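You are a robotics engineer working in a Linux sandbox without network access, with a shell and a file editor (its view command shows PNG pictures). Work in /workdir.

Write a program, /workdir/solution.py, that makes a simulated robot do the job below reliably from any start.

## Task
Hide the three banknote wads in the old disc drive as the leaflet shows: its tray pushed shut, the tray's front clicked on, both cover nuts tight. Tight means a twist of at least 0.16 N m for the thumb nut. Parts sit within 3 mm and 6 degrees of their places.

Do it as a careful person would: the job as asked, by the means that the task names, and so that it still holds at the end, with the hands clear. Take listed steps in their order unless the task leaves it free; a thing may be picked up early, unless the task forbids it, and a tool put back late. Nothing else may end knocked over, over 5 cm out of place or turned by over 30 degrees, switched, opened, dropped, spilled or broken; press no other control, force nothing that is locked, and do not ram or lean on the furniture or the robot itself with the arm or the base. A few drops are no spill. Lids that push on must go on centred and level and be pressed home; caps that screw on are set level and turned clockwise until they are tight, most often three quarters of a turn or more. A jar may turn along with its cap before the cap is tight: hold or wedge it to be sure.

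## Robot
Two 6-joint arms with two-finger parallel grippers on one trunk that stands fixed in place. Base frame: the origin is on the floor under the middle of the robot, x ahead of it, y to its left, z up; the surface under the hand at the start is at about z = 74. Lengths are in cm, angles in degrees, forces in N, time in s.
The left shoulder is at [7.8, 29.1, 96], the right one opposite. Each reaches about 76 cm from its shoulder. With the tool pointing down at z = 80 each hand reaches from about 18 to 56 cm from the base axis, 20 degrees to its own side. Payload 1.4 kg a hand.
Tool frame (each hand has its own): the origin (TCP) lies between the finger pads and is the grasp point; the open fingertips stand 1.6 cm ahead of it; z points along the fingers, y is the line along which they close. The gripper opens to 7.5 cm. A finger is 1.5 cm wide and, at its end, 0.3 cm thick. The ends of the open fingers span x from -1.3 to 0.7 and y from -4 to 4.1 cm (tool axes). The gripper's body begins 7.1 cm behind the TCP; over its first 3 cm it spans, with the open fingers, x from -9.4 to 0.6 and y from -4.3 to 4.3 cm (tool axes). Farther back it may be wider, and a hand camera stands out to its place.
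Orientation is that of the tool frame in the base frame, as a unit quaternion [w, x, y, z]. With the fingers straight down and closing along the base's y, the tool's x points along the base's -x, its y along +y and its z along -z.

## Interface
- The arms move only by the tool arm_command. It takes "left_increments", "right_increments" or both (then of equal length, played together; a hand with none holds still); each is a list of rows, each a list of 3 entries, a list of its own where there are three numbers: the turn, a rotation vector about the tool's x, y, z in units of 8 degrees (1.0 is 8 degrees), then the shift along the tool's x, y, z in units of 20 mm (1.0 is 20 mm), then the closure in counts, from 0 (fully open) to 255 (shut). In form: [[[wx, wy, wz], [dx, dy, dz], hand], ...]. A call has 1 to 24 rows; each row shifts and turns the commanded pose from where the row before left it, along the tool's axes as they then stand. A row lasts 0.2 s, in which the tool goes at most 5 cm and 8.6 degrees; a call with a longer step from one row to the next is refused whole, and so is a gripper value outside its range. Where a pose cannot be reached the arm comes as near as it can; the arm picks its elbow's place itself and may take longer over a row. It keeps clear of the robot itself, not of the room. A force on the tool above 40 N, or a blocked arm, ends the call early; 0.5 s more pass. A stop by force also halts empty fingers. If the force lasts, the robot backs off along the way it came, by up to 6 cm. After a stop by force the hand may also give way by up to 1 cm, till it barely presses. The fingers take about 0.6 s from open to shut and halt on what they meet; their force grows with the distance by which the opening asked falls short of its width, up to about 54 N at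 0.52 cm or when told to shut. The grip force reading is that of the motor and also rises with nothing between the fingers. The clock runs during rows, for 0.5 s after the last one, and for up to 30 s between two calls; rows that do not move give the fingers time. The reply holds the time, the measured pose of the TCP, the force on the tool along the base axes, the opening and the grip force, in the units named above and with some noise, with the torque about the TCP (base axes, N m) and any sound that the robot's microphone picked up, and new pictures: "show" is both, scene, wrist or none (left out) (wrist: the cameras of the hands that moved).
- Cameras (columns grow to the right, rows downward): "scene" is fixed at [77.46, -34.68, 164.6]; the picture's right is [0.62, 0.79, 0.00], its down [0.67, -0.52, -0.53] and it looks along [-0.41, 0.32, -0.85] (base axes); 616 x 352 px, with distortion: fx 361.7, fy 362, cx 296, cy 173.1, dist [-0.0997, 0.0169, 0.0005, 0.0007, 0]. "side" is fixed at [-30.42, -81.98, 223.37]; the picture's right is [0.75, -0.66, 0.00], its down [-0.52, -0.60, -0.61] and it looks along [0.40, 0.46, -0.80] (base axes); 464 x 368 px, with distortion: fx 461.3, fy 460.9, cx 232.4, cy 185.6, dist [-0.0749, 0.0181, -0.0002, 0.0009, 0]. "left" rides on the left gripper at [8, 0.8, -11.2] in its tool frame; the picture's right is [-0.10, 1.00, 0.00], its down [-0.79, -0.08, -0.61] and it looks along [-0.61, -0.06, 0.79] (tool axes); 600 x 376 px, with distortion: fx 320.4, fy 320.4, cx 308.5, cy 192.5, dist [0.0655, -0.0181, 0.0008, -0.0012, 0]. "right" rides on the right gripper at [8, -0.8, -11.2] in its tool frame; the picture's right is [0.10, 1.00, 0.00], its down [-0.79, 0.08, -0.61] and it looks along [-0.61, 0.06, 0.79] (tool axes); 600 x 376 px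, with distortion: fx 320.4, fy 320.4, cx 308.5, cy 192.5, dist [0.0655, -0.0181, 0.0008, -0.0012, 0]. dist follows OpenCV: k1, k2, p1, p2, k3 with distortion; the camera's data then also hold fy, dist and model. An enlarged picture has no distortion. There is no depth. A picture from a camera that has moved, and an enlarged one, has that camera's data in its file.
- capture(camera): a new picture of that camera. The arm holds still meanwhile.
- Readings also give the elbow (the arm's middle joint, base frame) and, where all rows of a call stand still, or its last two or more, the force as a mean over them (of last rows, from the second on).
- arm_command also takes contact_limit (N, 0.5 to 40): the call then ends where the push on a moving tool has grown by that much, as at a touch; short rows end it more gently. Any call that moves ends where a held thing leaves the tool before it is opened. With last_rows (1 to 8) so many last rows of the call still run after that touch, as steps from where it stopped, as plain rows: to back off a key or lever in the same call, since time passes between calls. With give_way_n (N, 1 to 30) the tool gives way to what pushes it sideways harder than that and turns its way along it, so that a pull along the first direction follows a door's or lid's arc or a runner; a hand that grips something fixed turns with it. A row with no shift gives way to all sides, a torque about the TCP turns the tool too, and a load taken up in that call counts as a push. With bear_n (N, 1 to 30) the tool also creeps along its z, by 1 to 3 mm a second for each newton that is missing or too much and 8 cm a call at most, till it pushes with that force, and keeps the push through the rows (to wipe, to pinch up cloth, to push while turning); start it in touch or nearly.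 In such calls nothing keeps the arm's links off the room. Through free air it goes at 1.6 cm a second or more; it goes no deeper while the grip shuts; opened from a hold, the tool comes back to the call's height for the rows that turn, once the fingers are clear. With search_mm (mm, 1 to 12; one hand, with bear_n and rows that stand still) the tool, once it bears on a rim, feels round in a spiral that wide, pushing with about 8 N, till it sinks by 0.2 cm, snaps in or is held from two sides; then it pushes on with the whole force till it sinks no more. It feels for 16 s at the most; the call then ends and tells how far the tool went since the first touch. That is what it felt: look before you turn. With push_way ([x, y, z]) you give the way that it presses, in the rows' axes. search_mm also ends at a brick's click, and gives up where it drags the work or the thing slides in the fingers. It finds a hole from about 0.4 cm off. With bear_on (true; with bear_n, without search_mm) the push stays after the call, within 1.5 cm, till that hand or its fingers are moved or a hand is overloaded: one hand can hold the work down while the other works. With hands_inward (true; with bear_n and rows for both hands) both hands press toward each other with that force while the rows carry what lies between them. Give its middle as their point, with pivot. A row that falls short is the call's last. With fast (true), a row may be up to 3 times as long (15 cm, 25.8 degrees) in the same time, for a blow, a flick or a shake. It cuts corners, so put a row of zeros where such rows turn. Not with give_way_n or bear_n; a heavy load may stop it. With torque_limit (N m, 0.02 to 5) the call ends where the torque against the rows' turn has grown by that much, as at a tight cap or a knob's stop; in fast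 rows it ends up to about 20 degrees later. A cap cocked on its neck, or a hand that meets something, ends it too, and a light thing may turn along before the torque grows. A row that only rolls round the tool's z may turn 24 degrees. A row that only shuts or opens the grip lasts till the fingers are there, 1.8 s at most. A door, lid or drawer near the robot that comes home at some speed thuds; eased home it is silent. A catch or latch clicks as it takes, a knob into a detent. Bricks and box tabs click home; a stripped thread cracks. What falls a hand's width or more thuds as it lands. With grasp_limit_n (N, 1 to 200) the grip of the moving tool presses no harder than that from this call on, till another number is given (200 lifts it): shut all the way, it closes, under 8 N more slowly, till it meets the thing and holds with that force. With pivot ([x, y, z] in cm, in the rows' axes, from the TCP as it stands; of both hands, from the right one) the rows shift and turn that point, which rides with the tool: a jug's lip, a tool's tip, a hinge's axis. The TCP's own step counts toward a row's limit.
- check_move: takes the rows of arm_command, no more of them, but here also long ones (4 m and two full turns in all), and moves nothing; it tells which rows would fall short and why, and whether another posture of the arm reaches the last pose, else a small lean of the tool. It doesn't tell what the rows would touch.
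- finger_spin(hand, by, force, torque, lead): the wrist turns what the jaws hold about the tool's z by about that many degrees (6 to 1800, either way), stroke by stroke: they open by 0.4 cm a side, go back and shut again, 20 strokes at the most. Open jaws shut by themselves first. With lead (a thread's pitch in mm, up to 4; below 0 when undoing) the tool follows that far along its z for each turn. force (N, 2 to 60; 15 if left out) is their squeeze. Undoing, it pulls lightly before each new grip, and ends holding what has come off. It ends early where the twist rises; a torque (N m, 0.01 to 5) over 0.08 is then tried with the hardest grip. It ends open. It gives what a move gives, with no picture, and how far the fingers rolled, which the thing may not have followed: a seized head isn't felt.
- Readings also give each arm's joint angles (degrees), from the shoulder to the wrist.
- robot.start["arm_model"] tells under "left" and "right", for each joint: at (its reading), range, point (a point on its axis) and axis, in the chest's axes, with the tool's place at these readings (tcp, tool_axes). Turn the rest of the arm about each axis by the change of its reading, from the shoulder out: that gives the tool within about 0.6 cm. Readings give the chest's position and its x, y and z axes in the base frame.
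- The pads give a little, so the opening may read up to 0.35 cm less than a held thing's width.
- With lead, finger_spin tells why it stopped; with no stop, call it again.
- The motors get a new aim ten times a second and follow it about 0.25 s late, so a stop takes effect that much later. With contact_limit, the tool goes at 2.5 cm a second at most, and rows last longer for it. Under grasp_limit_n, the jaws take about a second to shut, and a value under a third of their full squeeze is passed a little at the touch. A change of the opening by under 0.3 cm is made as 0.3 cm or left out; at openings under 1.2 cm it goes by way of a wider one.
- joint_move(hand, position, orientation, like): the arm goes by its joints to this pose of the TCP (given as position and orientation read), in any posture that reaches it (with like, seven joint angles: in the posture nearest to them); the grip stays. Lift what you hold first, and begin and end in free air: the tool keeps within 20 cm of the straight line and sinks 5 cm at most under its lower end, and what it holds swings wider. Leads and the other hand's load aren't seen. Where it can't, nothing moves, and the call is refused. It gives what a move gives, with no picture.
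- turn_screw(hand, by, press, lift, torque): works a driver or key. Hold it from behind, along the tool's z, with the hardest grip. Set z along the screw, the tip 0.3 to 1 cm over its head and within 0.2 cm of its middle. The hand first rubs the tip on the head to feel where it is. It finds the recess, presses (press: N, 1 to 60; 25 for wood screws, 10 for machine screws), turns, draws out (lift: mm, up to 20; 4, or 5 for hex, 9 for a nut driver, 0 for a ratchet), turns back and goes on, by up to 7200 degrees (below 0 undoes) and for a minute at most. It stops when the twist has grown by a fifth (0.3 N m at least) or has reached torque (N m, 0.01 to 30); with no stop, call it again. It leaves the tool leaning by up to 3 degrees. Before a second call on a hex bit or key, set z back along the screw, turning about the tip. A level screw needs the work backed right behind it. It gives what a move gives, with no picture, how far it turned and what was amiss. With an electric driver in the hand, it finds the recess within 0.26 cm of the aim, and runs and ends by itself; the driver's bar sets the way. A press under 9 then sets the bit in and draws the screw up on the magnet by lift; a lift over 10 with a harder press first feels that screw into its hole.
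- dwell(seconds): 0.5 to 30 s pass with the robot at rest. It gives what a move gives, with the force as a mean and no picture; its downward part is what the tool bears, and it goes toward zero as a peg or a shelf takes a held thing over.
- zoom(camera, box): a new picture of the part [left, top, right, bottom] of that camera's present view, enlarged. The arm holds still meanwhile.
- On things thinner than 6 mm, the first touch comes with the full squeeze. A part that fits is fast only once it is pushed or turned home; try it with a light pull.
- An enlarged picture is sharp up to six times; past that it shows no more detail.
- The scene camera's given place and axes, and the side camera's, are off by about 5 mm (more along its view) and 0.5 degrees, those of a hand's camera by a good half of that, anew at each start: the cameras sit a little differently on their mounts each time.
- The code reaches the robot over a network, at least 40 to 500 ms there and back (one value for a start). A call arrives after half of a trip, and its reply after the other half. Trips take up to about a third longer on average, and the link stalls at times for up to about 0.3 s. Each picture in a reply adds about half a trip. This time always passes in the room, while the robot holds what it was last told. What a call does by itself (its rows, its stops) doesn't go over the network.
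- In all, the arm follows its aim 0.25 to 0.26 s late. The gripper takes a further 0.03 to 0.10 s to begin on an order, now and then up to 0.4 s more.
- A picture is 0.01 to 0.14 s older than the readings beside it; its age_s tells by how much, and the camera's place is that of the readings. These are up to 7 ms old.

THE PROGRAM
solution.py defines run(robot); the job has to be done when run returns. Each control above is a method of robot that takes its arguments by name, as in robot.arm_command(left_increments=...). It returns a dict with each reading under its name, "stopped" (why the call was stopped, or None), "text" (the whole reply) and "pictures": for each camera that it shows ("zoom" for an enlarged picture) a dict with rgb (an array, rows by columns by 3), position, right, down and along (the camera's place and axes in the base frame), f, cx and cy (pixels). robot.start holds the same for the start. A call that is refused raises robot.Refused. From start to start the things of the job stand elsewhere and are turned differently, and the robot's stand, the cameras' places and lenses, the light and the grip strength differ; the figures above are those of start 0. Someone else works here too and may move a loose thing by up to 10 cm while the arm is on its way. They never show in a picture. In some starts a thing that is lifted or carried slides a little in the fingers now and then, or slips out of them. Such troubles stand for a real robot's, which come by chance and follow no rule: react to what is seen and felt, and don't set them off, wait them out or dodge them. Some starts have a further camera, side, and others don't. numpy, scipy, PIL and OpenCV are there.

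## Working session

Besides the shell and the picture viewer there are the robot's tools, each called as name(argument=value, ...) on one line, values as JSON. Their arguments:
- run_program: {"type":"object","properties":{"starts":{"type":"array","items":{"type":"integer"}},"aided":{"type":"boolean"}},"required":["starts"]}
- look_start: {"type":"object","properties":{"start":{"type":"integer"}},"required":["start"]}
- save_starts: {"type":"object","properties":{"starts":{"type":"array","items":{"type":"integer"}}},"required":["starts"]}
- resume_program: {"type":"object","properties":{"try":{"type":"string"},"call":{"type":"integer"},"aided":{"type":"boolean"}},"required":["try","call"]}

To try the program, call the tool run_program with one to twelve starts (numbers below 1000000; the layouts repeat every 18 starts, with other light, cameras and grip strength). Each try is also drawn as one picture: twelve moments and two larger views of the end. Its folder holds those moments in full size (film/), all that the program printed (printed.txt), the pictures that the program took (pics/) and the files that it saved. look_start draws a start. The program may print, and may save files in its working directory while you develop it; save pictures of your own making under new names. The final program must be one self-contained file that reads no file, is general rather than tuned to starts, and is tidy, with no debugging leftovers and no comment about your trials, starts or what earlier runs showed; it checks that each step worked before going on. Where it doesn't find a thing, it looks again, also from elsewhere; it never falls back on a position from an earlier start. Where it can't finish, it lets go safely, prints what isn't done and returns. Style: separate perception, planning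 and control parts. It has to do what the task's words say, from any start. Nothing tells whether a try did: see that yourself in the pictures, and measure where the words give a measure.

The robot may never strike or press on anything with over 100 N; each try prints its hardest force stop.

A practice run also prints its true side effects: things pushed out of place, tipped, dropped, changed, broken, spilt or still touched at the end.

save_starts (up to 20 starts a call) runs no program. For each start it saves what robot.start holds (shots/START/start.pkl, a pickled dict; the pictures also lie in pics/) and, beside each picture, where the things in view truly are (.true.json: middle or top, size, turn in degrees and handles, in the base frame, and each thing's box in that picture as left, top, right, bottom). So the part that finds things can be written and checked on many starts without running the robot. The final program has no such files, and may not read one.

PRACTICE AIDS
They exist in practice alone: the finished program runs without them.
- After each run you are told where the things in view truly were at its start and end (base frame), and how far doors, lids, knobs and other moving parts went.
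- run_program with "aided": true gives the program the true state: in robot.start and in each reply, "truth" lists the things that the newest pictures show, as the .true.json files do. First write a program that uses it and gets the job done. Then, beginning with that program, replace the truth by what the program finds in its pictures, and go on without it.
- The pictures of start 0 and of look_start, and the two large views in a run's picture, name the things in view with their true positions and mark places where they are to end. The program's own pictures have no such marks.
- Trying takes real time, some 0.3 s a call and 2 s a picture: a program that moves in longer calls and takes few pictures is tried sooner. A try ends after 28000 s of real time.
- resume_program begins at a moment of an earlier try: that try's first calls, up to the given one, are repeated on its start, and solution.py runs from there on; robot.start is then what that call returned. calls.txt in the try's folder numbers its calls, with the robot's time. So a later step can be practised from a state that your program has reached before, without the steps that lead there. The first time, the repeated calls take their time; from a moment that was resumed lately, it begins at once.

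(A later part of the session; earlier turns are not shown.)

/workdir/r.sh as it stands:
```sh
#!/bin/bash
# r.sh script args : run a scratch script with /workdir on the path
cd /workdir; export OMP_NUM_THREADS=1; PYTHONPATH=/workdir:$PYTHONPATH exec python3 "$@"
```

run_program(starts=[138,139,140,141,142,143,144,145,146,147,148,149])

```text
start 138: the program ran to its end; ended at 1494 s after 804 calls; force stops 0; side effects: none; picture: runs/049_start138/film.png
truly, at the start (base frame, cm): green banknote wad middle [28.7, 23.5, 75.3], turned 134.0 degrees; green banknote wad middle [30.6, 14.5, 75.3], turned -90.0 degrees; dummy circuit card middle [47.3, -40.5, 76.1], turned -90.0 degrees; slim banknote wad middle [32.3, -40.0, 75.8], turned -90.0 degrees; drive cover middle [45.3, 18.1, 76.1], turned -90.0 degrees; tray front middle [29.2, -7.0, 75.6], turned 180.0 degrees; thumb nut middle [29.3, -20.5, 75.5], turned -90.0 degrees; thumb nut middle [29.3, -26.5, 75.5], turned -90.0 degrees; old drive tray middle [43.3, -22.8, 78.0], slid to 12.5 (shut 0.0, open 12.5); blue parts board middle [39.8, -10.0, 74.8], turned -90.0 degrees; old disc drive middle [43.3, -7.0, 77.3], turned -90.0 degrees; disc drive leaflet middle [70.6, -10.9, 87.3], turned -86.0 degrees
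truly, at the end (base frame, cm): green banknote wad middle [43.3, -4.4, 75.6], turned -91.0 degrees; green banknote wad middle [43.3, -11.4, 75.6], turned -91.0 degrees; dummy circuit card middle [43.2, -7.6, 76.9], turned -90.0 degrees; slim banknote wad middle [43.3, -10.1, 78.1], turned -90.0 degrees; drive cover middle [43.3, -6.9, 79.1], turned -90.0 degrees; tray front middle [43.3, -17.7, 78.3], turned -90.0 degrees; thumb nut middle [38.1, 1.7, 79.9], turned -50.0 degrees; thumb nut middle [48.5, 1.7, 79.9], turned 162.0 degrees; old drive tray middle [43.3, -10.3, 78.0], slid to 0.0 (shut 0.0, open 12.5); blue parts board middle [39.8, -10.0, 74.8], turned -90.0 degrees
truly, parts that move: old drive tray slides from 0 (shut) to 125 (open) mm: 125 at the start, -0 to 125 on the way, 0 at the end
295 snap
804 end 804 cpu 152 MB 363

start 139: the program ran to its end; ended at 1589 s after 884 calls; force stops 0; side effects: none; picture: runs/049_start139/film.png
truly, at the start (base frame, cm): green banknote wad middle [38.7, 35.1, 75.3], turned 30.0 degrees; green banknote wad middle [38.8, 23.1, 75.3], turned -10.0 degrees; dummy circuit card middle [57.3, -30.5, 76.1], turned -90.0 degrees; slim banknote wad middle [42.3, -30.0, 75.8], turned -90.0 degrees; drive cover middle [55.3, 28.2, 76.1], turned -90.0 degrees; tray front middle [39.1, 3.0, 75.6], turned -180.0 degrees; thumb nut middle [39.3, -10.5, 75.5], turned -90.0 degrees; thumb nut middle [37.8, -18.1, 75.5], turned 55.0 degrees; old drive tray middle [53.3, -12.8, 78.0], slid to 12.5 (shut 0.0, open 12.5); blue parts board middle [49.8, 0.0, 74.8], turned -90.0 degrees; old disc drive middle [53.3, 3.0, 77.3], turned -90.0 degrees
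truly, at the end (base frame, cm): green banknote wad middle [53.4, 5.6, 75.6], turned -91.0 degrees; green banknote wad middle [53.3, -1.4, 75.6], turned -90.0 degrees; dummy circuit card middle [53.3, 2.4, 76.9], turned -90.0 degrees; slim banknote wad middle [53.3, 0.0, 78.1], turned -91.0 degrees; drive cover middle [53.4, 3.1, 79.1], turned -90.0 degrees; tray front middle [53.3, -7.7, 78.3], turned -90.0 degrees; thumb nut middle [48.2, 11.7, 79.9], turned 102.0 degrees; thumb nut middle [58.6, 11.7, 79.9], turned -30.0 degrees
truly, parts that move: old drive tray slides from 0 (shut) to 125 (open) mm: 125 at the start, -0 to 125 on the way, 0 at the end
286 Starting over: the tray front has slid in the fingers
362 snap
379 Starting over: stopped in row 6 (left hand): the held thing left the tool; the commanded pose is now the measured one
884 end 884 cpu 163 MB 349

start 140: the program ran to its end; ended at 1555 s after 884 calls; force stops 0; side effects: none; picture: runs/049_start140/film.png
truly, at the start (base frame, cm): green banknote wad middle [40.6, 33.5, 75.3], turned -90.0 degrees; green banknote wad middle [41.8, 22.5, 75.3], turned 52.0 degrees; dummy circuit card middle [57.3, -30.5, 76.1], turned -90.0 degrees; slim banknote wad middle [42.3, -30.0, 75.8], turned -90.0 degrees; drive cover middle [55.3, 28.1, 76.1], turned -90.0 degrees; tray front middle [39.8, 4.9, 75.4], turned -7.0 degrees; thumb nut middle [39.3, -10.5, 75.5], turned -90.0 degrees; thumb nut middle [40.4, -18.3, 75.5], turned -76.0 degrees; old disc drive middle [53.3, 3.0, 77.3], turned -90.0 degrees; blue parts board middle [49.8, 0.0, 74.8], turned -90.0 degrees; old drive tray middle [53.3, -12.8, 78.0], slid to 12.5 (shut 0.0, open 12.5)
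truly, at the end (base frame, cm): green banknote wad middle [53.2, 5.6, 75.6], turned -91.0 degrees; green banknote wad middle [53.2, -1.4, 75.6], turned -90.0 degrees; dummy circuit card middle [53.2, 2.4, 76.9], turned -90.0 degrees; drive cover middle [53.3, 3.3, 79.1], turned -90.0 degrees; tray front middle [53.2, -7.7, 78.3], turned -90.0 degrees; thumb nut middle [48.1, 11.8, 79.9], turned -117.0 degrees; thumb nut middle [58.5, 11.7, 79.9], turned -42.0 degrees
truly, parts that move: old drive tray slides from 0 (shut) to 125 (open) mm: 125 at the start, -0 to 125 on the way, 0 at the end
356 snap
884 end 884 cpu 148 MB 336

start 141: the program ran to its end; ended at 1545 s after 797 calls; force stops 0; side effects: none; picture: runs/049_start141/film.png
truly, at the start (base frame, cm): green banknote wad middle [34.1, 35.3, 75.3], turned 147.0 degrees; green banknote wad middle [33.6, 23.7, 75.3], turned 17.0 degrees; dummy circuit card middle [52.3, -30.5, 76.1], turned -90.0 degrees; slim banknote wad middle [37.3, -30.0, 75.8], turned -90.0 degrees; drive cover middle [50.3, 28.1, 76.1], turned -90.0 degrees; tray front middle [34.2, 3.0, 75.6], turned 180.0 degrees; thumb nut middle [33.9, -11.6, 75.5], turned 93.0 degrees; thumb nut middle [34.3, -16.5, 75.5], turned -90.0 degrees; blue parts board middle [44.8, 0.0, 74.8], turned -90.0 degrees; old drive tray middle [48.3, -12.8, 78.0], slid to 12.5 (shut 0.0, open 12.5); old disc drive middle [48.3, 3.0, 77.3], turned -90.0 degrees
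truly, at the end (base frame, cm): green banknote wad middle [48.3, 5.6, 75.6], turned -90.0 degrees; green banknote wad middle [48.3, -1.4, 75.6], turned -90.0 degrees; dummy circuit card middle [48.3, 2.5, 76.9], turned -90.0 degrees; slim banknote wad middle [48.2, -0.1, 78.1], turned -90.0 degrees; drive cover middle [48.3, 3.1, 79.1], turned -90.0 degrees; tray front middle [48.3, -7.7, 78.3], turned -90.0 degrees; thumb nut middle [53.5, 11.7, 79.9], turned 163.0 degrees; thumb nut middle [43.1, 11.7, 79.9], turned -111.0 degrees
truly, parts that move: old drive tray slides from 0 (shut) to 125 (open) mm: 125 at the start, -0 to 125 on the way, 0 at the end
355 snap
797 end 797 cpu 147 MB 289

start 142: the program ran to its end; ended at 1646 s after 1098 calls; force stops 0; side effects: none; picture: runs/049_start142/film.png
truly, at the start (base frame, cm): green banknote wad middle [40.6, 28.5, 75.3], turned -90.0 degrees; green banknote wad middle [40.6, 19.5, 75.3], turned -90.0 degrees; dummy circuit card middle [57.3, -35.5, 76.1], turned -90.0 degrees; slim banknote wad middle [42.3, -35.0, 75.8], turned -90.0 degrees; drive cover middle [55.3, 23.2, 76.1], turned -90.0 degrees; tray front middle [39.2, -2.0, 75.6], turned -180.0 degrees; thumb nut middle [39.3, -15.5, 75.5], turned -90.0 degrees; thumb nut middle [39.4, -20.4, 75.5], turned -93.0 degrees; old drive tray middle [53.3, -17.8, 78.0], slid to 12.5 (shut 0.0, open 12.5); blue parts board middle [49.8, -5.0, 74.8], turned -90.0 degrees; old disc drive middle [53.3, -2.0, 77.3], turned -90.0 degrees
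truly, at the end (base frame, cm): green banknote wad middle [53.4, 0.6, 75.6], turned -90.0 degrees; dummy circuit card middle [53.4, -2.7, 76.9], turned -90.0 degrees; slim banknote wad middle [53.4, -5.2, 78.1], turned -90.0 degrees; drive cover middle [53.4, -1.9, 79.1], turned -90.0 degrees; tray front middle [53.3, -12.7, 78.3], turned -90.0 degrees; thumb nut middle [48.2, 6.7, 79.9], turned 8.0 degrees; thumb nut middle [58.6, 6.6, 79.9], turned -144.0 degrees
truly, parts that move: old drive tray slides from 0 (shut) to 125 (open) mm: 125 at the start, -0 to 125 on the way, 0 at the end
225 Starting over: stopped in row 9 (right hand): the held thing left the tool; the commanded pose is now the measured one
367 snap
691 Starting over: stopped in row 18 (left hand): the held thing left the tool; the commanded pose is now the measured one
707 Starting over: the nut is not between the fingers
1098 end 1098 cpu 181 MB 386

start 143: the program ran to its end; ended at 2062 s after 1027 calls; force stops 0; side effects: none; picture: runs/049_start143/film.png
truly, at the start (base frame, cm): green banknote wad middle [40.6, 23.5, 75.3], turned -90.0 degrees; green banknote wad middle [40.6, 14.5, 75.3], turned -90.0 degrees; dummy circuit card middle [57.3, -40.5, 76.1], turned -90.0 degrees; slim banknote wad middle [42.3, -40.0, 75.8], turned -90.0 degrees; drive cover middle [55.3, 18.1, 76.1], turned -90.0 degrees; tray front middle [39.2, -7.0, 75.6], turned 180.0 degrees; thumb nut middle [39.3, -20.5, 75.5], turned -90.0 degrees; thumb nut middle [37.8, -25.6, 75.5], turned -67.0 degrees; old drive tray middle [53.3, -22.8, 78.0], slid to 12.5 (shut 0.0, open 12.5); blue parts board middle [49.8, -10.0, 74.8], turned -90.0 degrees; old disc drive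 middle [53.3, -7.0, 77.3], turned -90.0 degrees
truly, at the end (base frame, cm): green banknote wad middle [53.5, -4.3, 75.6], turned -91.0 degrees; green banknote wad middle [53.4, -11.2, 75.6], turned -90.0 degrees; dummy circuit card middle [53.4, -7.5, 76.9], turned -90.0 degrees; slim banknote wad middle [53.4, -10.0, 78.1], turned -90.0 degrees; drive cover middle [53.5, -6.8, 79.1], turned -90.0 degrees; tray front middle [53.4, -17.6, 78.3], turned -90.0 degrees; thumb nut middle [48.3, 1.8, 79.9], turned -139.0 degrees; thumb nut middle [58.7, 1.8, 79.9], turned -89.0 degrees
truly, parts that move: old drive tray slides from 0 (shut) to 125 (open) mm: 125 at the start, -0 to 125 on the way, 0 at the end
344 snap
1027 end 1027 cpu 158 MB 369

start 144: the program ran to its end; ended at 1264 s after 728 calls; force stops 0; side effects: none; picture: runs/049_start144/film.png
truly, at the start (base frame, cm): green banknote wad middle [30.6, 33.5, 75.3], turned -90.0 degrees; green banknote wad middle [30.6, 24.5, 75.3], turned -90.0 degrees; dummy circuit card middle [47.3, -30.5, 76.1], turned -90.0 degrees; slim banknote wad middle [32.3, -30.0, 75.8], turned -90.0 degrees; drive cover middle [45.3, 28.1, 76.1], turned -90.0 degrees; tray front middle [28.8, 4.8, 75.4], turned 13.0 degrees; thumb nut middle [29.3, -10.5, 75.5], turned -90.0 degrees; thumb nut middle [30.8, -17.9, 75.5], turned 38.0 degrees; old drive tray middle [43.3, -12.8, 78.0], slid to 12.5 (shut 0.0, open 12.5); blue parts board middle [39.8, 0.0, 74.8], turned -90.0 degrees; old disc drive middle [43.3, 3.0, 77.3], turned -90.0 degrees; disc drive leaflet middle [70.6, 3.2, 87.3], turned -91.0 degrees
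truly, at the end (base frame, cm): green banknote wad middle [43.3, 5.6, 75.6], turned -90.0 degrees; green banknote wad middle [43.2, -1.3, 75.6], turned -90.0 degrees; dummy circuit card middle [43.3, 2.5, 76.9], turned -90.0 degrees; slim banknote wad middle [43.3, -0.1, 78.1], turned -90.0 degrees; drive cover middle [43.3, 3.2, 79.1], turned -90.0 degrees; tray front middle [43.2, -7.6, 78.3], turned -90.0 degrees; thumb nut middle [38.1, 11.8, 79.9], turned -77.0 degrees; thumb nut middle [48.5, 11.7, 79.9], turned 140.0 degrees
truly, parts that move: old drive tray slides from 0 (shut) to 125 (open) mm: 125 at the start, -0 to 125 on the way, 0 at the end
292 snap
728 end 728 cpu 134 MB 278

start 145: the program ran to its end; ended at 1450 s after 855 calls; force stops 0; side effects: none; picture: runs/049_start145/film.png
truly, at the start (base frame, cm): green banknote wad middle [25.6, 23.5, 75.3], turned -90.0 degrees; green banknote wad middle [25.6, 14.5, 75.3], turned -90.0 degrees; dummy circuit card middle [42.3, -40.5, 76.1], turned -90.0 degrees; slim banknote wad middle [27.3, -40.0, 75.8], turned -90.0 degrees; drive cover middle [40.3, 18.1, 76.1], turned -90.0 degrees; tray front middle [22.2, -7.7, 75.4], turned 70.0 degrees; thumb nut middle [24.3, -20.5, 75.5], turned -90.0 degrees; thumb nut middle [24.3, -26.5, 75.5], turned -90.0 degrees; old drive tray middle [38.3, -22.8, 78.0], slid to 12.5 (shut 0.0, open 12.5); old disc drive middle [38.3, -7.0, 77.3], turned -90.0 degrees; blue parts board middle [34.8, -10.0, 74.8], turned -90.0 degrees; disc drive leaflet middle [65.4, 1.6, 87.3], turned -90.0 degrees
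truly, at the end (base frame, cm): green banknote wad middle [38.3, -4.4, 75.6], turned -90.0 degrees; green banknote wad middle [38.3, -11.4, 75.6], turned -89.0 degrees; dummy circuit card middle [38.3, -7.6, 76.9], turned -90.0 degrees; slim banknote wad middle [38.2, -10.1, 78.1], turned -90.0 degrees; drive cover middle [38.3, -6.8, 79.1], turned -90.0 degrees; tray front middle [38.3, -17.7, 78.3], turned -90.0 degrees; thumb nut middle [33.1, 1.7, 79.9], turned 97.0 degrees; thumb nut middle [43.5, 1.7, 79.9], turned 63.0 degrees; old drive tray middle [38.3, -10.3, 78.0], slid to 0.0 (shut 0.0, open 12.5); blue parts board middle [34.8, -10.0, 74.8], turned -90.0 degrees; old disc drive middle [38.3, -7.0, 77.3], turned -90.0 degrees
truly, parts that move: old drive tray slides from 0 (shut) to 125 (open) mm: 125 at the start, -0 to 125 on the way, 0 at the end
310 snap
371 Starting over: stopped in row 14 (right hand): the held thing left the tool; the commanded pose is now the measured one
855 end 855 cpu 146 MB 287

start 146: the program ran to its end; ended at 1534 s after 862 calls; force stops 0; side effects: none; picture: runs/049_start146/film.png
truly, at the start (base frame, cm): green banknote wad middle [36.3, 25.0, 75.3], turned -73.0 degrees; green banknote wad middle [34.2, 15.5, 75.3], turned 95.0 degrees; dummy circuit card middle [52.3, -40.5, 76.1], turned -90.0 degrees; slim banknote wad middle [37.3, -40.0, 75.8], turned -90.0 degrees; drive cover middle [50.3, 18.1, 76.1], turned -90.0 degrees; tray front middle [34.2, -7.0, 75.6], turned 180.0 degrees; thumb nut middle [34.3, -20.5, 75.5], turned -90.0 degrees; thumb nut middle [34.3, -26.5, 75.5], turned -90.0 degrees; old drive tray middle [48.3, -22.8, 78.0], slid to 12.5 (shut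 0.0, open 12.5); blue parts board middle [44.8, -10.0, 74.8], turned -90.0 degrees; old disc drive middle [48.3, -7.0, 77.3], turned -90.0 degrees; disc drive leaflet middle [71.8, -13.1, 87.3], turned -91.0 degrees
truly, at the end (base frame, cm): green banknote wad middle [48.4, -4.4, 75.6], turned -90.0 degrees; green banknote wad middle [48.3, -11.3, 75.6], turned -90.0 degrees; dummy circuit card middle [48.4, -7.5, 76.9], turned -90.0 degrees; slim banknote wad middle [48.4, -10.1, 78.1], turned -90.0 degrees; drive cover middle [48.4, -6.9, 79.1], turned -90.0 degrees; tray front middle [48.3, -17.7, 78.3], turned -90.0 degrees; thumb nut middle [43.2, 1.7, 79.9], turned -80.0 degrees; thumb nut middle [53.6, 1.7, 79.9], turned -139.0 degrees; old drive tray middle [48.3, -10.3, 78.0], slid to 0.0 (shut 0.0, open 12.5)
truly, parts that move: old drive tray slides from 0 (shut) to 125 (open) mm: 125 at the start, -0 to 125 on the way, 0 at the end
215 Starting over: stopped in row 9 (right hand): the held thing left the tool; the commanded pose is now the measured one
356 snap
605 Starting over: stopped in row 4 (right hand): the held thing left the tool; the commanded pose is now the measured one
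862 end 862 cpu 148 MB 284

start 147: the program ran to its end; ended at 1251 s after 778 calls; force stops 0; side effects: none; picture: runs/049_start147/film.png
truly, at the start (base frame, cm): green banknote wad middle [36.4, 35.1, 75.3], turned -104.0 degrees; green banknote wad middle [37.0, 24.3, 75.3], turned 171.0 degrees; dummy circuit card middle [52.3, -30.5, 76.1], turned -90.0 degrees; slim banknote wad middle [37.3, -30.0, 75.8], turned -90.0 degrees; drive cover middle [50.3, 28.1, 76.1], turned -90.0 degrees; tray front middle [34.2, 3.0, 75.6], turned 180.0 degrees; thumb nut middle [34.3, -10.5, 75.5], turned -90.0 degrees; thumb nut middle [35.0, -17.3, 75.5], turned 96.0 degrees; old drive tray middle [48.3, -12.8, 78.0], slid to 12.5 (shut 0.0, open 12.5); blue parts board middle [44.8, 0.0, 74.8], turned -90.0 degrees; old disc drive middle [48.3, 3.0, 77.3], turned -90.0 degrees; disc drive leaflet middle [75.1, 8.1, 87.3], turned -85.0 degrees
truly, at the end (base frame, cm): green banknote wad middle [48.2, 5.7, 75.6], turned -90.0 degrees; green banknote wad middle [48.3, -1.3, 75.6], turned -90.0 degrees; dummy circuit card middle [48.3, 2.4, 76.9], turned -90.0 degrees; slim banknote wad middle [48.3, 0.0, 78.1], turned -90.0 degrees; drive cover middle [48.3, 3.2, 79.1], turned -90.0 degrees; tray front middle [48.2, -7.6, 78.3], turned -91.0 degrees; thumb nut middle [43.1, 11.8, 79.9], turned 14.0 degrees; thumb nut middle [53.5, 11.7, 79.9], turned 168.0 degrees
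truly, parts that move: old drive tray slides from 0 (shut) to 125 (open) mm: 125 at the start, -0 to 125 on the way, 0 at the end
314 snap
778 end 778 cpu 134 MB 276

start 148: the program ran to its end; ended at 1715 s after 819 calls; force stops 0; side effects: none; picture: runs/049_start148/film.png
truly, at the start (base frame, cm): green banknote wad middle [40.6, 38.5, 75.3], turned -90.0 degrees; green banknote wad middle [40.0, 31.1, 75.3], turned 83.0 degrees; dummy circuit card middle [57.3, -25.5, 76.1], turned -90.0 degrees; slim banknote wad middle [42.3, -25.0, 75.8], turned -90.0 degrees; drive cover middle [55.3, 33.2, 76.1], turned -90.0 degrees; tray front middle [39.1, 8.0, 75.6], turned -180.0 degrees; thumb nut middle [38.3, -4.0, 75.5], turned 31.0 degrees; thumb nut middle [37.6, -10.7, 75.5], turned -13.0 degrees; old disc drive middle [53.3, 8.0, 77.3], turned -90.0 degrees; blue parts board middle [49.8, 5.0, 74.8], turned -90.0 degrees; old drive tray middle [53.3, -7.8, 78.0], slid to 12.5 (shut 0.0, open 12.5); backup drive box middle [52.8, -70.2, 75.6], turned -90.0 degrees
truly, at the end (base frame, cm): green banknote wad middle [53.4, 10.6, 75.6], turned -90.0 degrees; green banknote wad middle [53.4, 3.6, 75.6], turned -90.0 degrees; dummy circuit card middle [53.4, 7.4, 76.9], turned -90.0 degrees; slim banknote wad middle [53.4, 4.9, 78.1], turned -90.0 degrees; drive cover middle [53.4, 8.2, 79.1], turned -90.0 degrees; tray front middle [53.4, -2.7, 78.3], turned -90.0 degrees; thumb nut middle [48.1, 16.7, 79.9], turned 8.0 degrees; thumb nut middle [58.5, 16.8, 79.9], turned 57.0 degrees
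truly, parts that move: old drive tray slides from 0 (shut) to 125 (open) mm: 125 at the start, -0 to 125 on the way, 0 at the end
314 snap
819 end 819 cpu 142 MB 275

start 149: the program ran to its end; ended at 1623 s after 1070 calls; force stops 0; side effects: none; picture: runs/049_start149/film.png
truly, at the start (base frame, cm): green banknote wad middle [40.3, 25.4, 75.3], turned -81.0 degrees; green banknote wad middle [41.5, 12.6, 75.3], turned 144.0 degrees; dummy circuit card middle [57.3, -40.5, 76.1], turned -90.0 degrees; slim banknote wad middle [42.3, -40.0, 75.8], turned -90.0 degrees; drive cover middle [55.3, 18.2, 76.1], turned -90.0 degrees; tray front middle [39.2, -7.0, 75.6], turned -180.0 degrees; thumb nut middle [41.0, -22.5, 75.5], turned 96.0 degrees; thumb nut middle [39.3, -26.5, 75.5], turned -90.0 degrees; blue parts board middle [49.8, -10.0, 74.8], turned -90.0 degrees; old drive tray middle [53.3, -22.8, 78.0], slid to 12.5 (shut 0.0, open 12.5); old disc drive middle [53.3, -7.0, 77.3], turned -90.0 degrees
truly, at the end (base frame, cm): green banknote wad middle [53.4, -4.4, 75.6], turned -91.0 degrees; dummy circuit card middle [53.4, -7.6, 76.9], turned -90.0 degrees; slim banknote wad middle [53.4, -10.1, 78.1], turned -90.0 degrees; drive cover middle [53.5, -6.9, 79.1], turned -90.0 degrees; tray front middle [53.4, -17.7, 78.3], turned -90.0 degrees; thumb nut middle [48.2, 1.7, 79.9], turned 47.0 degrees; thumb nut middle [58.6, 1.7, 79.9], turned -95.0 degrees
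truly, parts that move: old drive tray slides from 0 (shut) to 125 (open) mm: 125 at the start, -0 to 125 on the way, 0 at the end
378 snap
735 Starting over: the hand does not get where it should be
1070 end 1070 cpu 159 MB 341
```

```bash
cd /workdir; cat v/again.txt; for s in 140 142 149; do echo == $s; grep -A1 ' trace .* wad' runs/049_start$s/log.txt | grep look | cut -c1-200; done; cat t_endnuts.py; ./r.sh t_endnuts.py $(ls runs | grep ^049_); for s in $(seq 138 149); do echo $s $(grep -o 'wring.*' runs/049_start$s/log.txt | sed 's/.*-> //' | tr '\n' ';'); done
```

```text
042_start102 ['ok', 'ok', 'circuit card:inf/0.94', 'ok', 'ok', 'ok', 'ok', 'ok']
042_start103 ['ok', 'ok', 'ok', 'slim wad:0.5/1.00/z0.5', 'ok', 'ok', 'ok', 'ok']
042_start104 ['ok', 'ok', 'ok', 'ok', 'ok', 'ok', 'ok', 'ok']
042_start105 ['ok', 'ok', 'ok', 'ok', 'ok', 'ok', 'ok', 'ok']
042_start106 ['ok', 'ok', 'circuit card:0.8/0.48/z0.9', 'slim wad:0.5/1.00/z0.5', 'ok', 'ok', 'ok', 'ok']
042_start107 ['thick wad:0.5/1.00/z-0.1', 'ok', 'ok', 'slim wad:0.5/1.00/z0.5', 'ok', 'ok', 'ok', 'ok']
042_start108 ['ok', 'ok', 'ok', 'ok', 'ok', 'ok', 'ok', 'ok']
042_start109 ['ok', 'ok', 'ok', 'ok', 'ok', 'ok', 'ok', 'ok']
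042_start110 ['ok', 'ok', 'circuit card:0.6/0.65/z0.6', 'ok', 'ok', 'ok', 'ok', 'ok']
042_start111 ['ok', 'ok', 'circuit card:inf/0.83', 'slim wad:0.5/1.00/z0.5', 'tray front:0.8/1.00/z-0.2', 'ok', 'ok', 'ok']
042_start112 ['ok', 'ok', 'circuit card:1.0/0.75/z0.6', 'slim wad:0.6/1.00/z0.6', 'ok', 'ok', 'ok', 'ok']
042_start113 ['ok', 'ok', 'circuit card:0.7/0.79/z0.6', 'slim wad:0.5/1.00/z0.5', 'ok', 'ok', 'ok', 'ok']
043_start114 ['ok', 'ok', 'circuit card:0.7/0.77/z0.6', 'ok', 'ok', 'ok', 'ok', 'ok']
043_start115 ['ok', 'ok', 'circuit card:0.5/0.98/z0.5', 'ok', 'ok', 'ok', 'ok', 'ok']
043_start116 ['ok', 'ok', 'circuit card:inf/0.59', 'ok', 'ok', 'ok', 'ok', 'thumb nut:0.5/1.00/z0.6']
043_start117 ['ok', 'ok', 'ok', 'slim wad:0.4/1.00/z0.5', 'ok', 'ok', 'ok', 'thumb nut:0.5/1.00/z0.4']
043_start118 ['ok', 'ok', 'ok', 'slim wad:0.5/1.00/z0.5', 'ok', 'ok', 'ok', 'ok']
043_start119 ['ok', 'ok', 'ok', 'ok', 'ok', 'ok', 'ok', 'ok']
043_start120 ['ok', 'ok', 'ok', 'slim wad:0.3/1.00/z0.5', 'ok', 'ok', 'ok', 'thumb nut:0.6/1.00/z0.5']
043_start121 ['ok', 'ok', 'ok', 'ok', 'ok', 'ok', 'ok', 'ok']
043_start122 ['ok', 'ok', 'ok', 'ok', 'ok', 'cover:inf/0.96', 'ok', 'ok']
043_start123 ['ok', 'ok', 'ok', 'ok', 'tray front:0.4/1.00/z-0.2', 'ok', 'ok', 'thumb nut:0.5/1.00/z0.5']
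043_start124 ['ok', 'ok', 'circuit card:inf/0.64', 'ok', 'ok', 'ok', 'ok', 'ok']
043_start125 ['ok', 'ok', 'ok', 'slim wad:0.4/1.00/z0.5', 'ok', 'ok', 'ok', 'ok']
== 140
  85      look left 0.76 [-0.02  0.05 -0.03  0.02  0.06  0.08] wad:0.91/101[0.11 -4.47 0.20 y0.1 t0.2]
 115      look left 0.75 [ 0.03  0.14 -0.02  0.08  0.03  0.13] wad:0.92/95 wad:0.94/103[0.03 2.57 0.16 y0.2 t0.3] cover:0.76/19
 239      look right 0.73 [-0.07 -0.03 -0.08 -0.1   0.13  0.05] card:0.60/27 wad:0.94/98[-0.02 -3.16 2.93 y-0.1 t0.2] cover:0.74/8
== 142
  74      look right 0.77 [-0.03  0.03  0.    0.01  0.02  0.03] wad:0.96/99[0.03 -4.43 0.19 y-0.0 t0.3]
 110      look left 0.75 [ 0.02  0.11 -0.06  0.11  0.03  0.09] wad:0.95/99 wad:0.94/102[0.15 2.63 0.17 y0.2 t0.1] cover:0.68/20
 276      look right 0.75 [-0.02  0.03  0.02 -0.02 -0.01 -0.01] card:0.67/41 wad:0.88/101[0.07 -3.09 2.96 y-0.1 t0.2] cover:0.67/12
== 149
  79      look right 0.81 [ 0.04 -0.02  0.04 -0.01 -0.08  0.01] wad:0.95/102[0.02 -4.47 0.18 y0.1 t0.2]
 126      look left 0.74 [-0.02 -0.12  0.06 -0.11 -0.14 -0.14] wad:0.95/87 wad:0.92/87[0.16 2.52 0.16 y0.4 t0.3] cover:0.45/13
 273      look right 0.83 [ 0.02  0.04 -0.1   0.06  0.02  0.06] card:0.78/34 wad:0.93/102[0.02 -3.05 2.94 y-0.3 t0.3] cover:0.73/12
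# crops of both nuts from the last close looks of debug runs
from dev import *
ims=[];names=[]
for run in sys.argv[1:]:
    R=pickle.load(open(f'runs/{run}/rec.pkl','rb'))
    for i in (6,7):
        Ls=[(L,T) for L in R['log'] for k,T,h,m,s in L['notes'] if k==i and not h and T[2,3]>4 and s>22]
        L,T=Ls[-1] if i==7 else [x for x in Ls if x[0]['n']<=R['check'][9]['n']][-1]
        v=View(R['calls'][L['k']][2]['pictures'][L['arm']],L['carrier'],L['mount'])
        x,y=v.pixels(apply(inverse(v.camera),T[:3,3]+(0,0,.8))).astype(int)
        ims.append(cv2.resize(np.pad(overlay(v,[],mask=False),((50,50),(50,50),(0,0)))[y:y+100,x:x+100],None,fx=2.2,fy=2.2,interpolation=cv2.INTER_CUBIC));names.append(f"{run.split('start')[1]} n{i} {L['n']}")
sheet(ims,8,names=names)
138 0.17 (19) twist 0.16;0.38 (9) twist 0.45;0.36 (13) twist 0.36;
139 0.39 (12) twist 0.39;0.37 (17) twist 0.35;
140 0.37 (15) twist 0.37;0.20 (19) twist 0.16;0.40 (13) twist 0.52;
141 0.39 (13) twist 0.51;0.37 (14) twist 0.38;
142 0.38 (12) twist 0.47;0.29 (19) twist 0.26;
143 0.40 (15) twist 0.53;0.38 (18) twist 0.39;
144 0.37 (14) twist 0.41;0.37 (11) twist 0.41;
145 0.30 (19) twist 0.32;0.23 (19) twist 0.36;0.37 (5) twist 0.39;
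146 0.36 (11) twist 0.36;0.36 (19) twist 0.48;
147 0.11 (19) twist 0.20;0.37 (9) twist 0.42;0.39 (13) twist 0.37;
148 0.37 (16) twist 0.40;0.37 (14) twist 0.43;
149 0.38 (14) twist 0.41;0.38 (10) twist 0.40;
```

```bash
cd /workdir; awk '$1>=684 && $1<=730' runs/049_start142/log.txt | cut -c1-210; echo; awk '$1>=722 && $1<=750' runs/049_start149/log.txt | cut -c1-210
```

```text
 684          look left 0.78 [ 0.01 -0.   -0.01  0.04  0.01 -0.07] front:0.85/27 cover:0.89/78 nut:0.59/39 nut:0.82/34[-11.11 0.94 -0.03 y0.1 t0.5]
 684          round_up_strays 
 684          round_up_strays  -> False (0) 
 685          settle [-11.60 1.23 3.76 y-29.9 t149.5] 0.15 -> None (0) [ 0.02  0.11 -0.1  -0.03 -0.34 -0.03]
 687          look left 0.71 [ 0.02 -0.01 -0.01 -0.02 -0.03 -0.02] cover:0.80/29 nut:0.61/35 nut:0.79/37[-11.12 0.94 -0.01 y0.1 t0.7]
 687          round_up_strays 
 687          round_up_strays  -> False (0) 
 687          settle [-11.61 1.23 1.98 y-29.9 t149.3] 0.09 2.00 -> None (0) [-0.07 -0.   -0.11 -0.32 -0.24 -0.03]
 688          shut 60 -> None (1) (2.24, 58.4)
 690          look left 0.70 [-0.04 -0.09  0.01 -0.11  0.01 -0.17] front:0.73/15 cover:0.86/59 nut:0.69/38 nut*:0.73/28[-11.11 1.04 2.30 y0.1 t0.8]
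 690        pick  -> True (12) 
 690      fetch  -> [5.20 8.70 4.38 y30.0 t0.0] (41) 
 690      line_up thumb nut [5.20 8.70 4.38 y30.0 t0.0]
 691        STOPPED stopped in row 18 (left hand): the held thing left the tool; the commanded pose is now the measured one
 691  regroup 
 692  screw_on thumb nut
 692    recover thumb nut
 692      view_from [[ 0.82 -4.33  0.  ] [ 0.82 21.67  0.  ] [ 9.49 -4.33  0.  ] [ 9.49 21.67  0.  ]] [-4.5   8.67 24.14] None
 692      view_from [[ 0.82 -4.33  0.  ] [ 0.82 21.67  0.  ] [ 9.49 -4.33  0.  ] [ 9.49 21.67  0.  ]] [-9.75  8.67 21.3 ] None
 695        look left 0.79 [-0.04 -0.    0.02  0.03  0.03 -0.1 ] front:0.72/22 cover:0.83/69
 695      view_from  -> View (3) 
 695      find (View) thumb nut Scene (5.16 8.67) (14 21) 5.50 -> True (0) ('[5.20 8.70 4.68 y-0.0 t0.0]', array([ 0.4 , -1.42], dtype=float32))
 695    run_down thumb nut
 695      stroke thumb nut -> (<left p35 h-0 w2.3> 20 90) (0) 
 698      look left 0.64 [ 0.05  0.05  0.07 -0.08 -0.09  0.12] cover:0.76/31 nut:0.29/36[5.21 8.70 4.82 y0.0 t0.0]
 698      settle [4.61 8.48 8.25 y20.0 t145.0] 0.15 1 3 -> None (0) [ 0.01 -0.07 -0.16  0.04 -0.19 -0.23]
 700      look left 0.61 [ 0.02  0.01  0.01 -0.05 -0.02  0.05] cover:0.72/35 nut:0.21/35[5.20 8.70 4.64 y0.0 t0.0]
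 700      settle [4.61 8.48 6.65 y20.0 t145.0] 0.12 1 4 -> None (0) [-0.05 -0.05 -0.05  0.04  0.26  0.15]
 701      shut 30 -> None (1) (1.86, 27.4)
 702        STOPPED stopped in row 5 (left hand): the held thing left the tool; the commanded pose is now the measured one
 702      turn_against ([4.59 8.53 6.50 y16.1 t145.0]) 0.15 -> True (1) twist 0.03
 706      look left 0.62 [ 0.    0.    0.01 -0.01  0.   -0.01] cover:0.76/38 nut:0.21/35[5.20 8.71 4.59 y-0.0 t0.0]
 706      settle [4.61 8.48 6.65 y20.0 t145.0] 0.12 1 4 -> None (0) [ 0.01 -0.   -0.04  0.11 -0.05  0.3 ]
 707      shut 60 -> None (1) (0.0, 44.4)
 707  regroup 
 708  screw_on thumb nut
 708    recover thumb nut
 708      view_from [[ 0.87 -4.3   0.  ] [ 0.87 21.7   0.  ] [ 9.53 -4.3   0.  ] [ 9.53 21.7   0.  ]] [-4.46  8.7  24.14] None
 708      view_from [[ 0.87 -4.3   0.  ] [ 0.87 21.7   0.  ] [ 9.53 -4.3   0.  ] [ 9.53 21.7   0.  ]] [-9.71  8.7  21.3 ] None
 711        look left 0.78 [-0.07 -0.09 -0.05 -0.    0.1  -0.17] front:0.69/26 cover:0.83/70
 711      view_from  -> View (3) 
 711      find (View) thumb nut Scene (5.20 8.70) (14 21) 5.50 -> True (0) ('[3.38 8.09 4.32 y0.0 t0.0]', array([ 0.4 , -1.42], dtype=float32))
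 711    start_thread thumb nut
 711      fetch thumb nut
 711        transfer thumb nut -> (<left p30 h-30 w2.3> [5.20 8.70 4.38 y30.0 t0.0] True) (0) 
 711        pick thumb nut <left p30 h-30 w2.3>
 713          look left 0.77 [ 0.08  0.1   0.05  0.12 -0.17  0.07] front:0.79/52 cover:0.83/82 nut:0.83/33[3.40 8.11 4.33 y0.0 t0.0]
 713          round_up_strays 
 713          round_up_strays  -> False (0) 
 715          look left 0.75 [ 0.05  0.02  0.03  0.08 -0.15 -0.04] front:0.83/41 cover:0.79/84 nut:0.57/4 nut:0.85/33[3.38 8.11 4.34 y-0.0 t0.0]
 715          round_up_strays 
 715          round_up_strays  -> False (0) 
 717          settle [2.90 8.39 8.13 y-30.0 t150.0] 0.15 -> None (1) [-0.05  0.03 -0.27 -0.02  0.24 -0.09]
 719          look left 0.74 [-0.07 -0.14 -0.02  0.01  0.02 -0.13] front:0.86/39 cover:0.75/86 nut:0.83/35 nut:0.77/36[3.37 8.14 4.36 y-0.0 t0.0]
 719          round_up_strays 
 719          round_up_strays  -> False (0) 
 729          settle [2.90 8.42 6.35 y-30.0 t150.0] 0.09 2.00 -> None (10) [ 0.01 -0.13  0.11 -0.21 -0.12 -0.04]
 730          shut 60 -> None (1) (2.24, 57.9)

 722        settle [4.85 8.08 7.53 y60.1 t135.4] 0.15 1.16 3 -> None (3) [ 0.07 -0.04  0.01  0.49 -0.48  0.05]
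 723        look right 0.66 [ 0.04 -0.01  0.02  0.06 -0.08 -0.04] cover:0.56/38 nut:0.76/11 nut*:0.68/24[5.36 8.85 5.73 y0.0 t0.1]
 735  regroup 
 736  screw_on thumb nut
 736    start_thread thumb nut
 736      fetch thumb nut
 736      fetch  -> [5.20 8.70 4.38 y-0.0 t0.0] (0) 
 736      line_up thumb nut [5.20 8.70 4.38 y-0.0 t0.0]
 738        look right 0.77 [ 0.03 -0.02  0.02  0.01 -0.07 -0.01] cover:0.75/22 nut:0.77/11 nut*:0.70/24[5.41 8.70 7.97 y-0.1 t0.7]
 741        settle [4.86 8.11 8.47 y60.1 t135.4] 0.15 1.16 3 -> None (3) [-0.03  0.09  0.04 -0.27  0.26  0.  ]
 742        look right 0.71 [-0.03  0.04  0.08  0.03  0.    0.1 ] cover:0.74/36 nut:0.54/19 nut*:0.69/24[5.10 8.43 6.10 y-0.2 t0.1]
 743        settle [4.87 8.12 7.52 y60.1 t135.4] 0.15 1.16 3 -> None (1) [ 0.1  -0.08 -0.32 -0.13  0.27 -0.2 ]
 744        look right 0.74 [ 0.05 -0.08 -0.04 -0.06 -0.04 -0.06] cover:0.72/37 nut:0.74/15 nut*:0.69/24[5.14 8.73 5.96 y0.2 t0.3]
```

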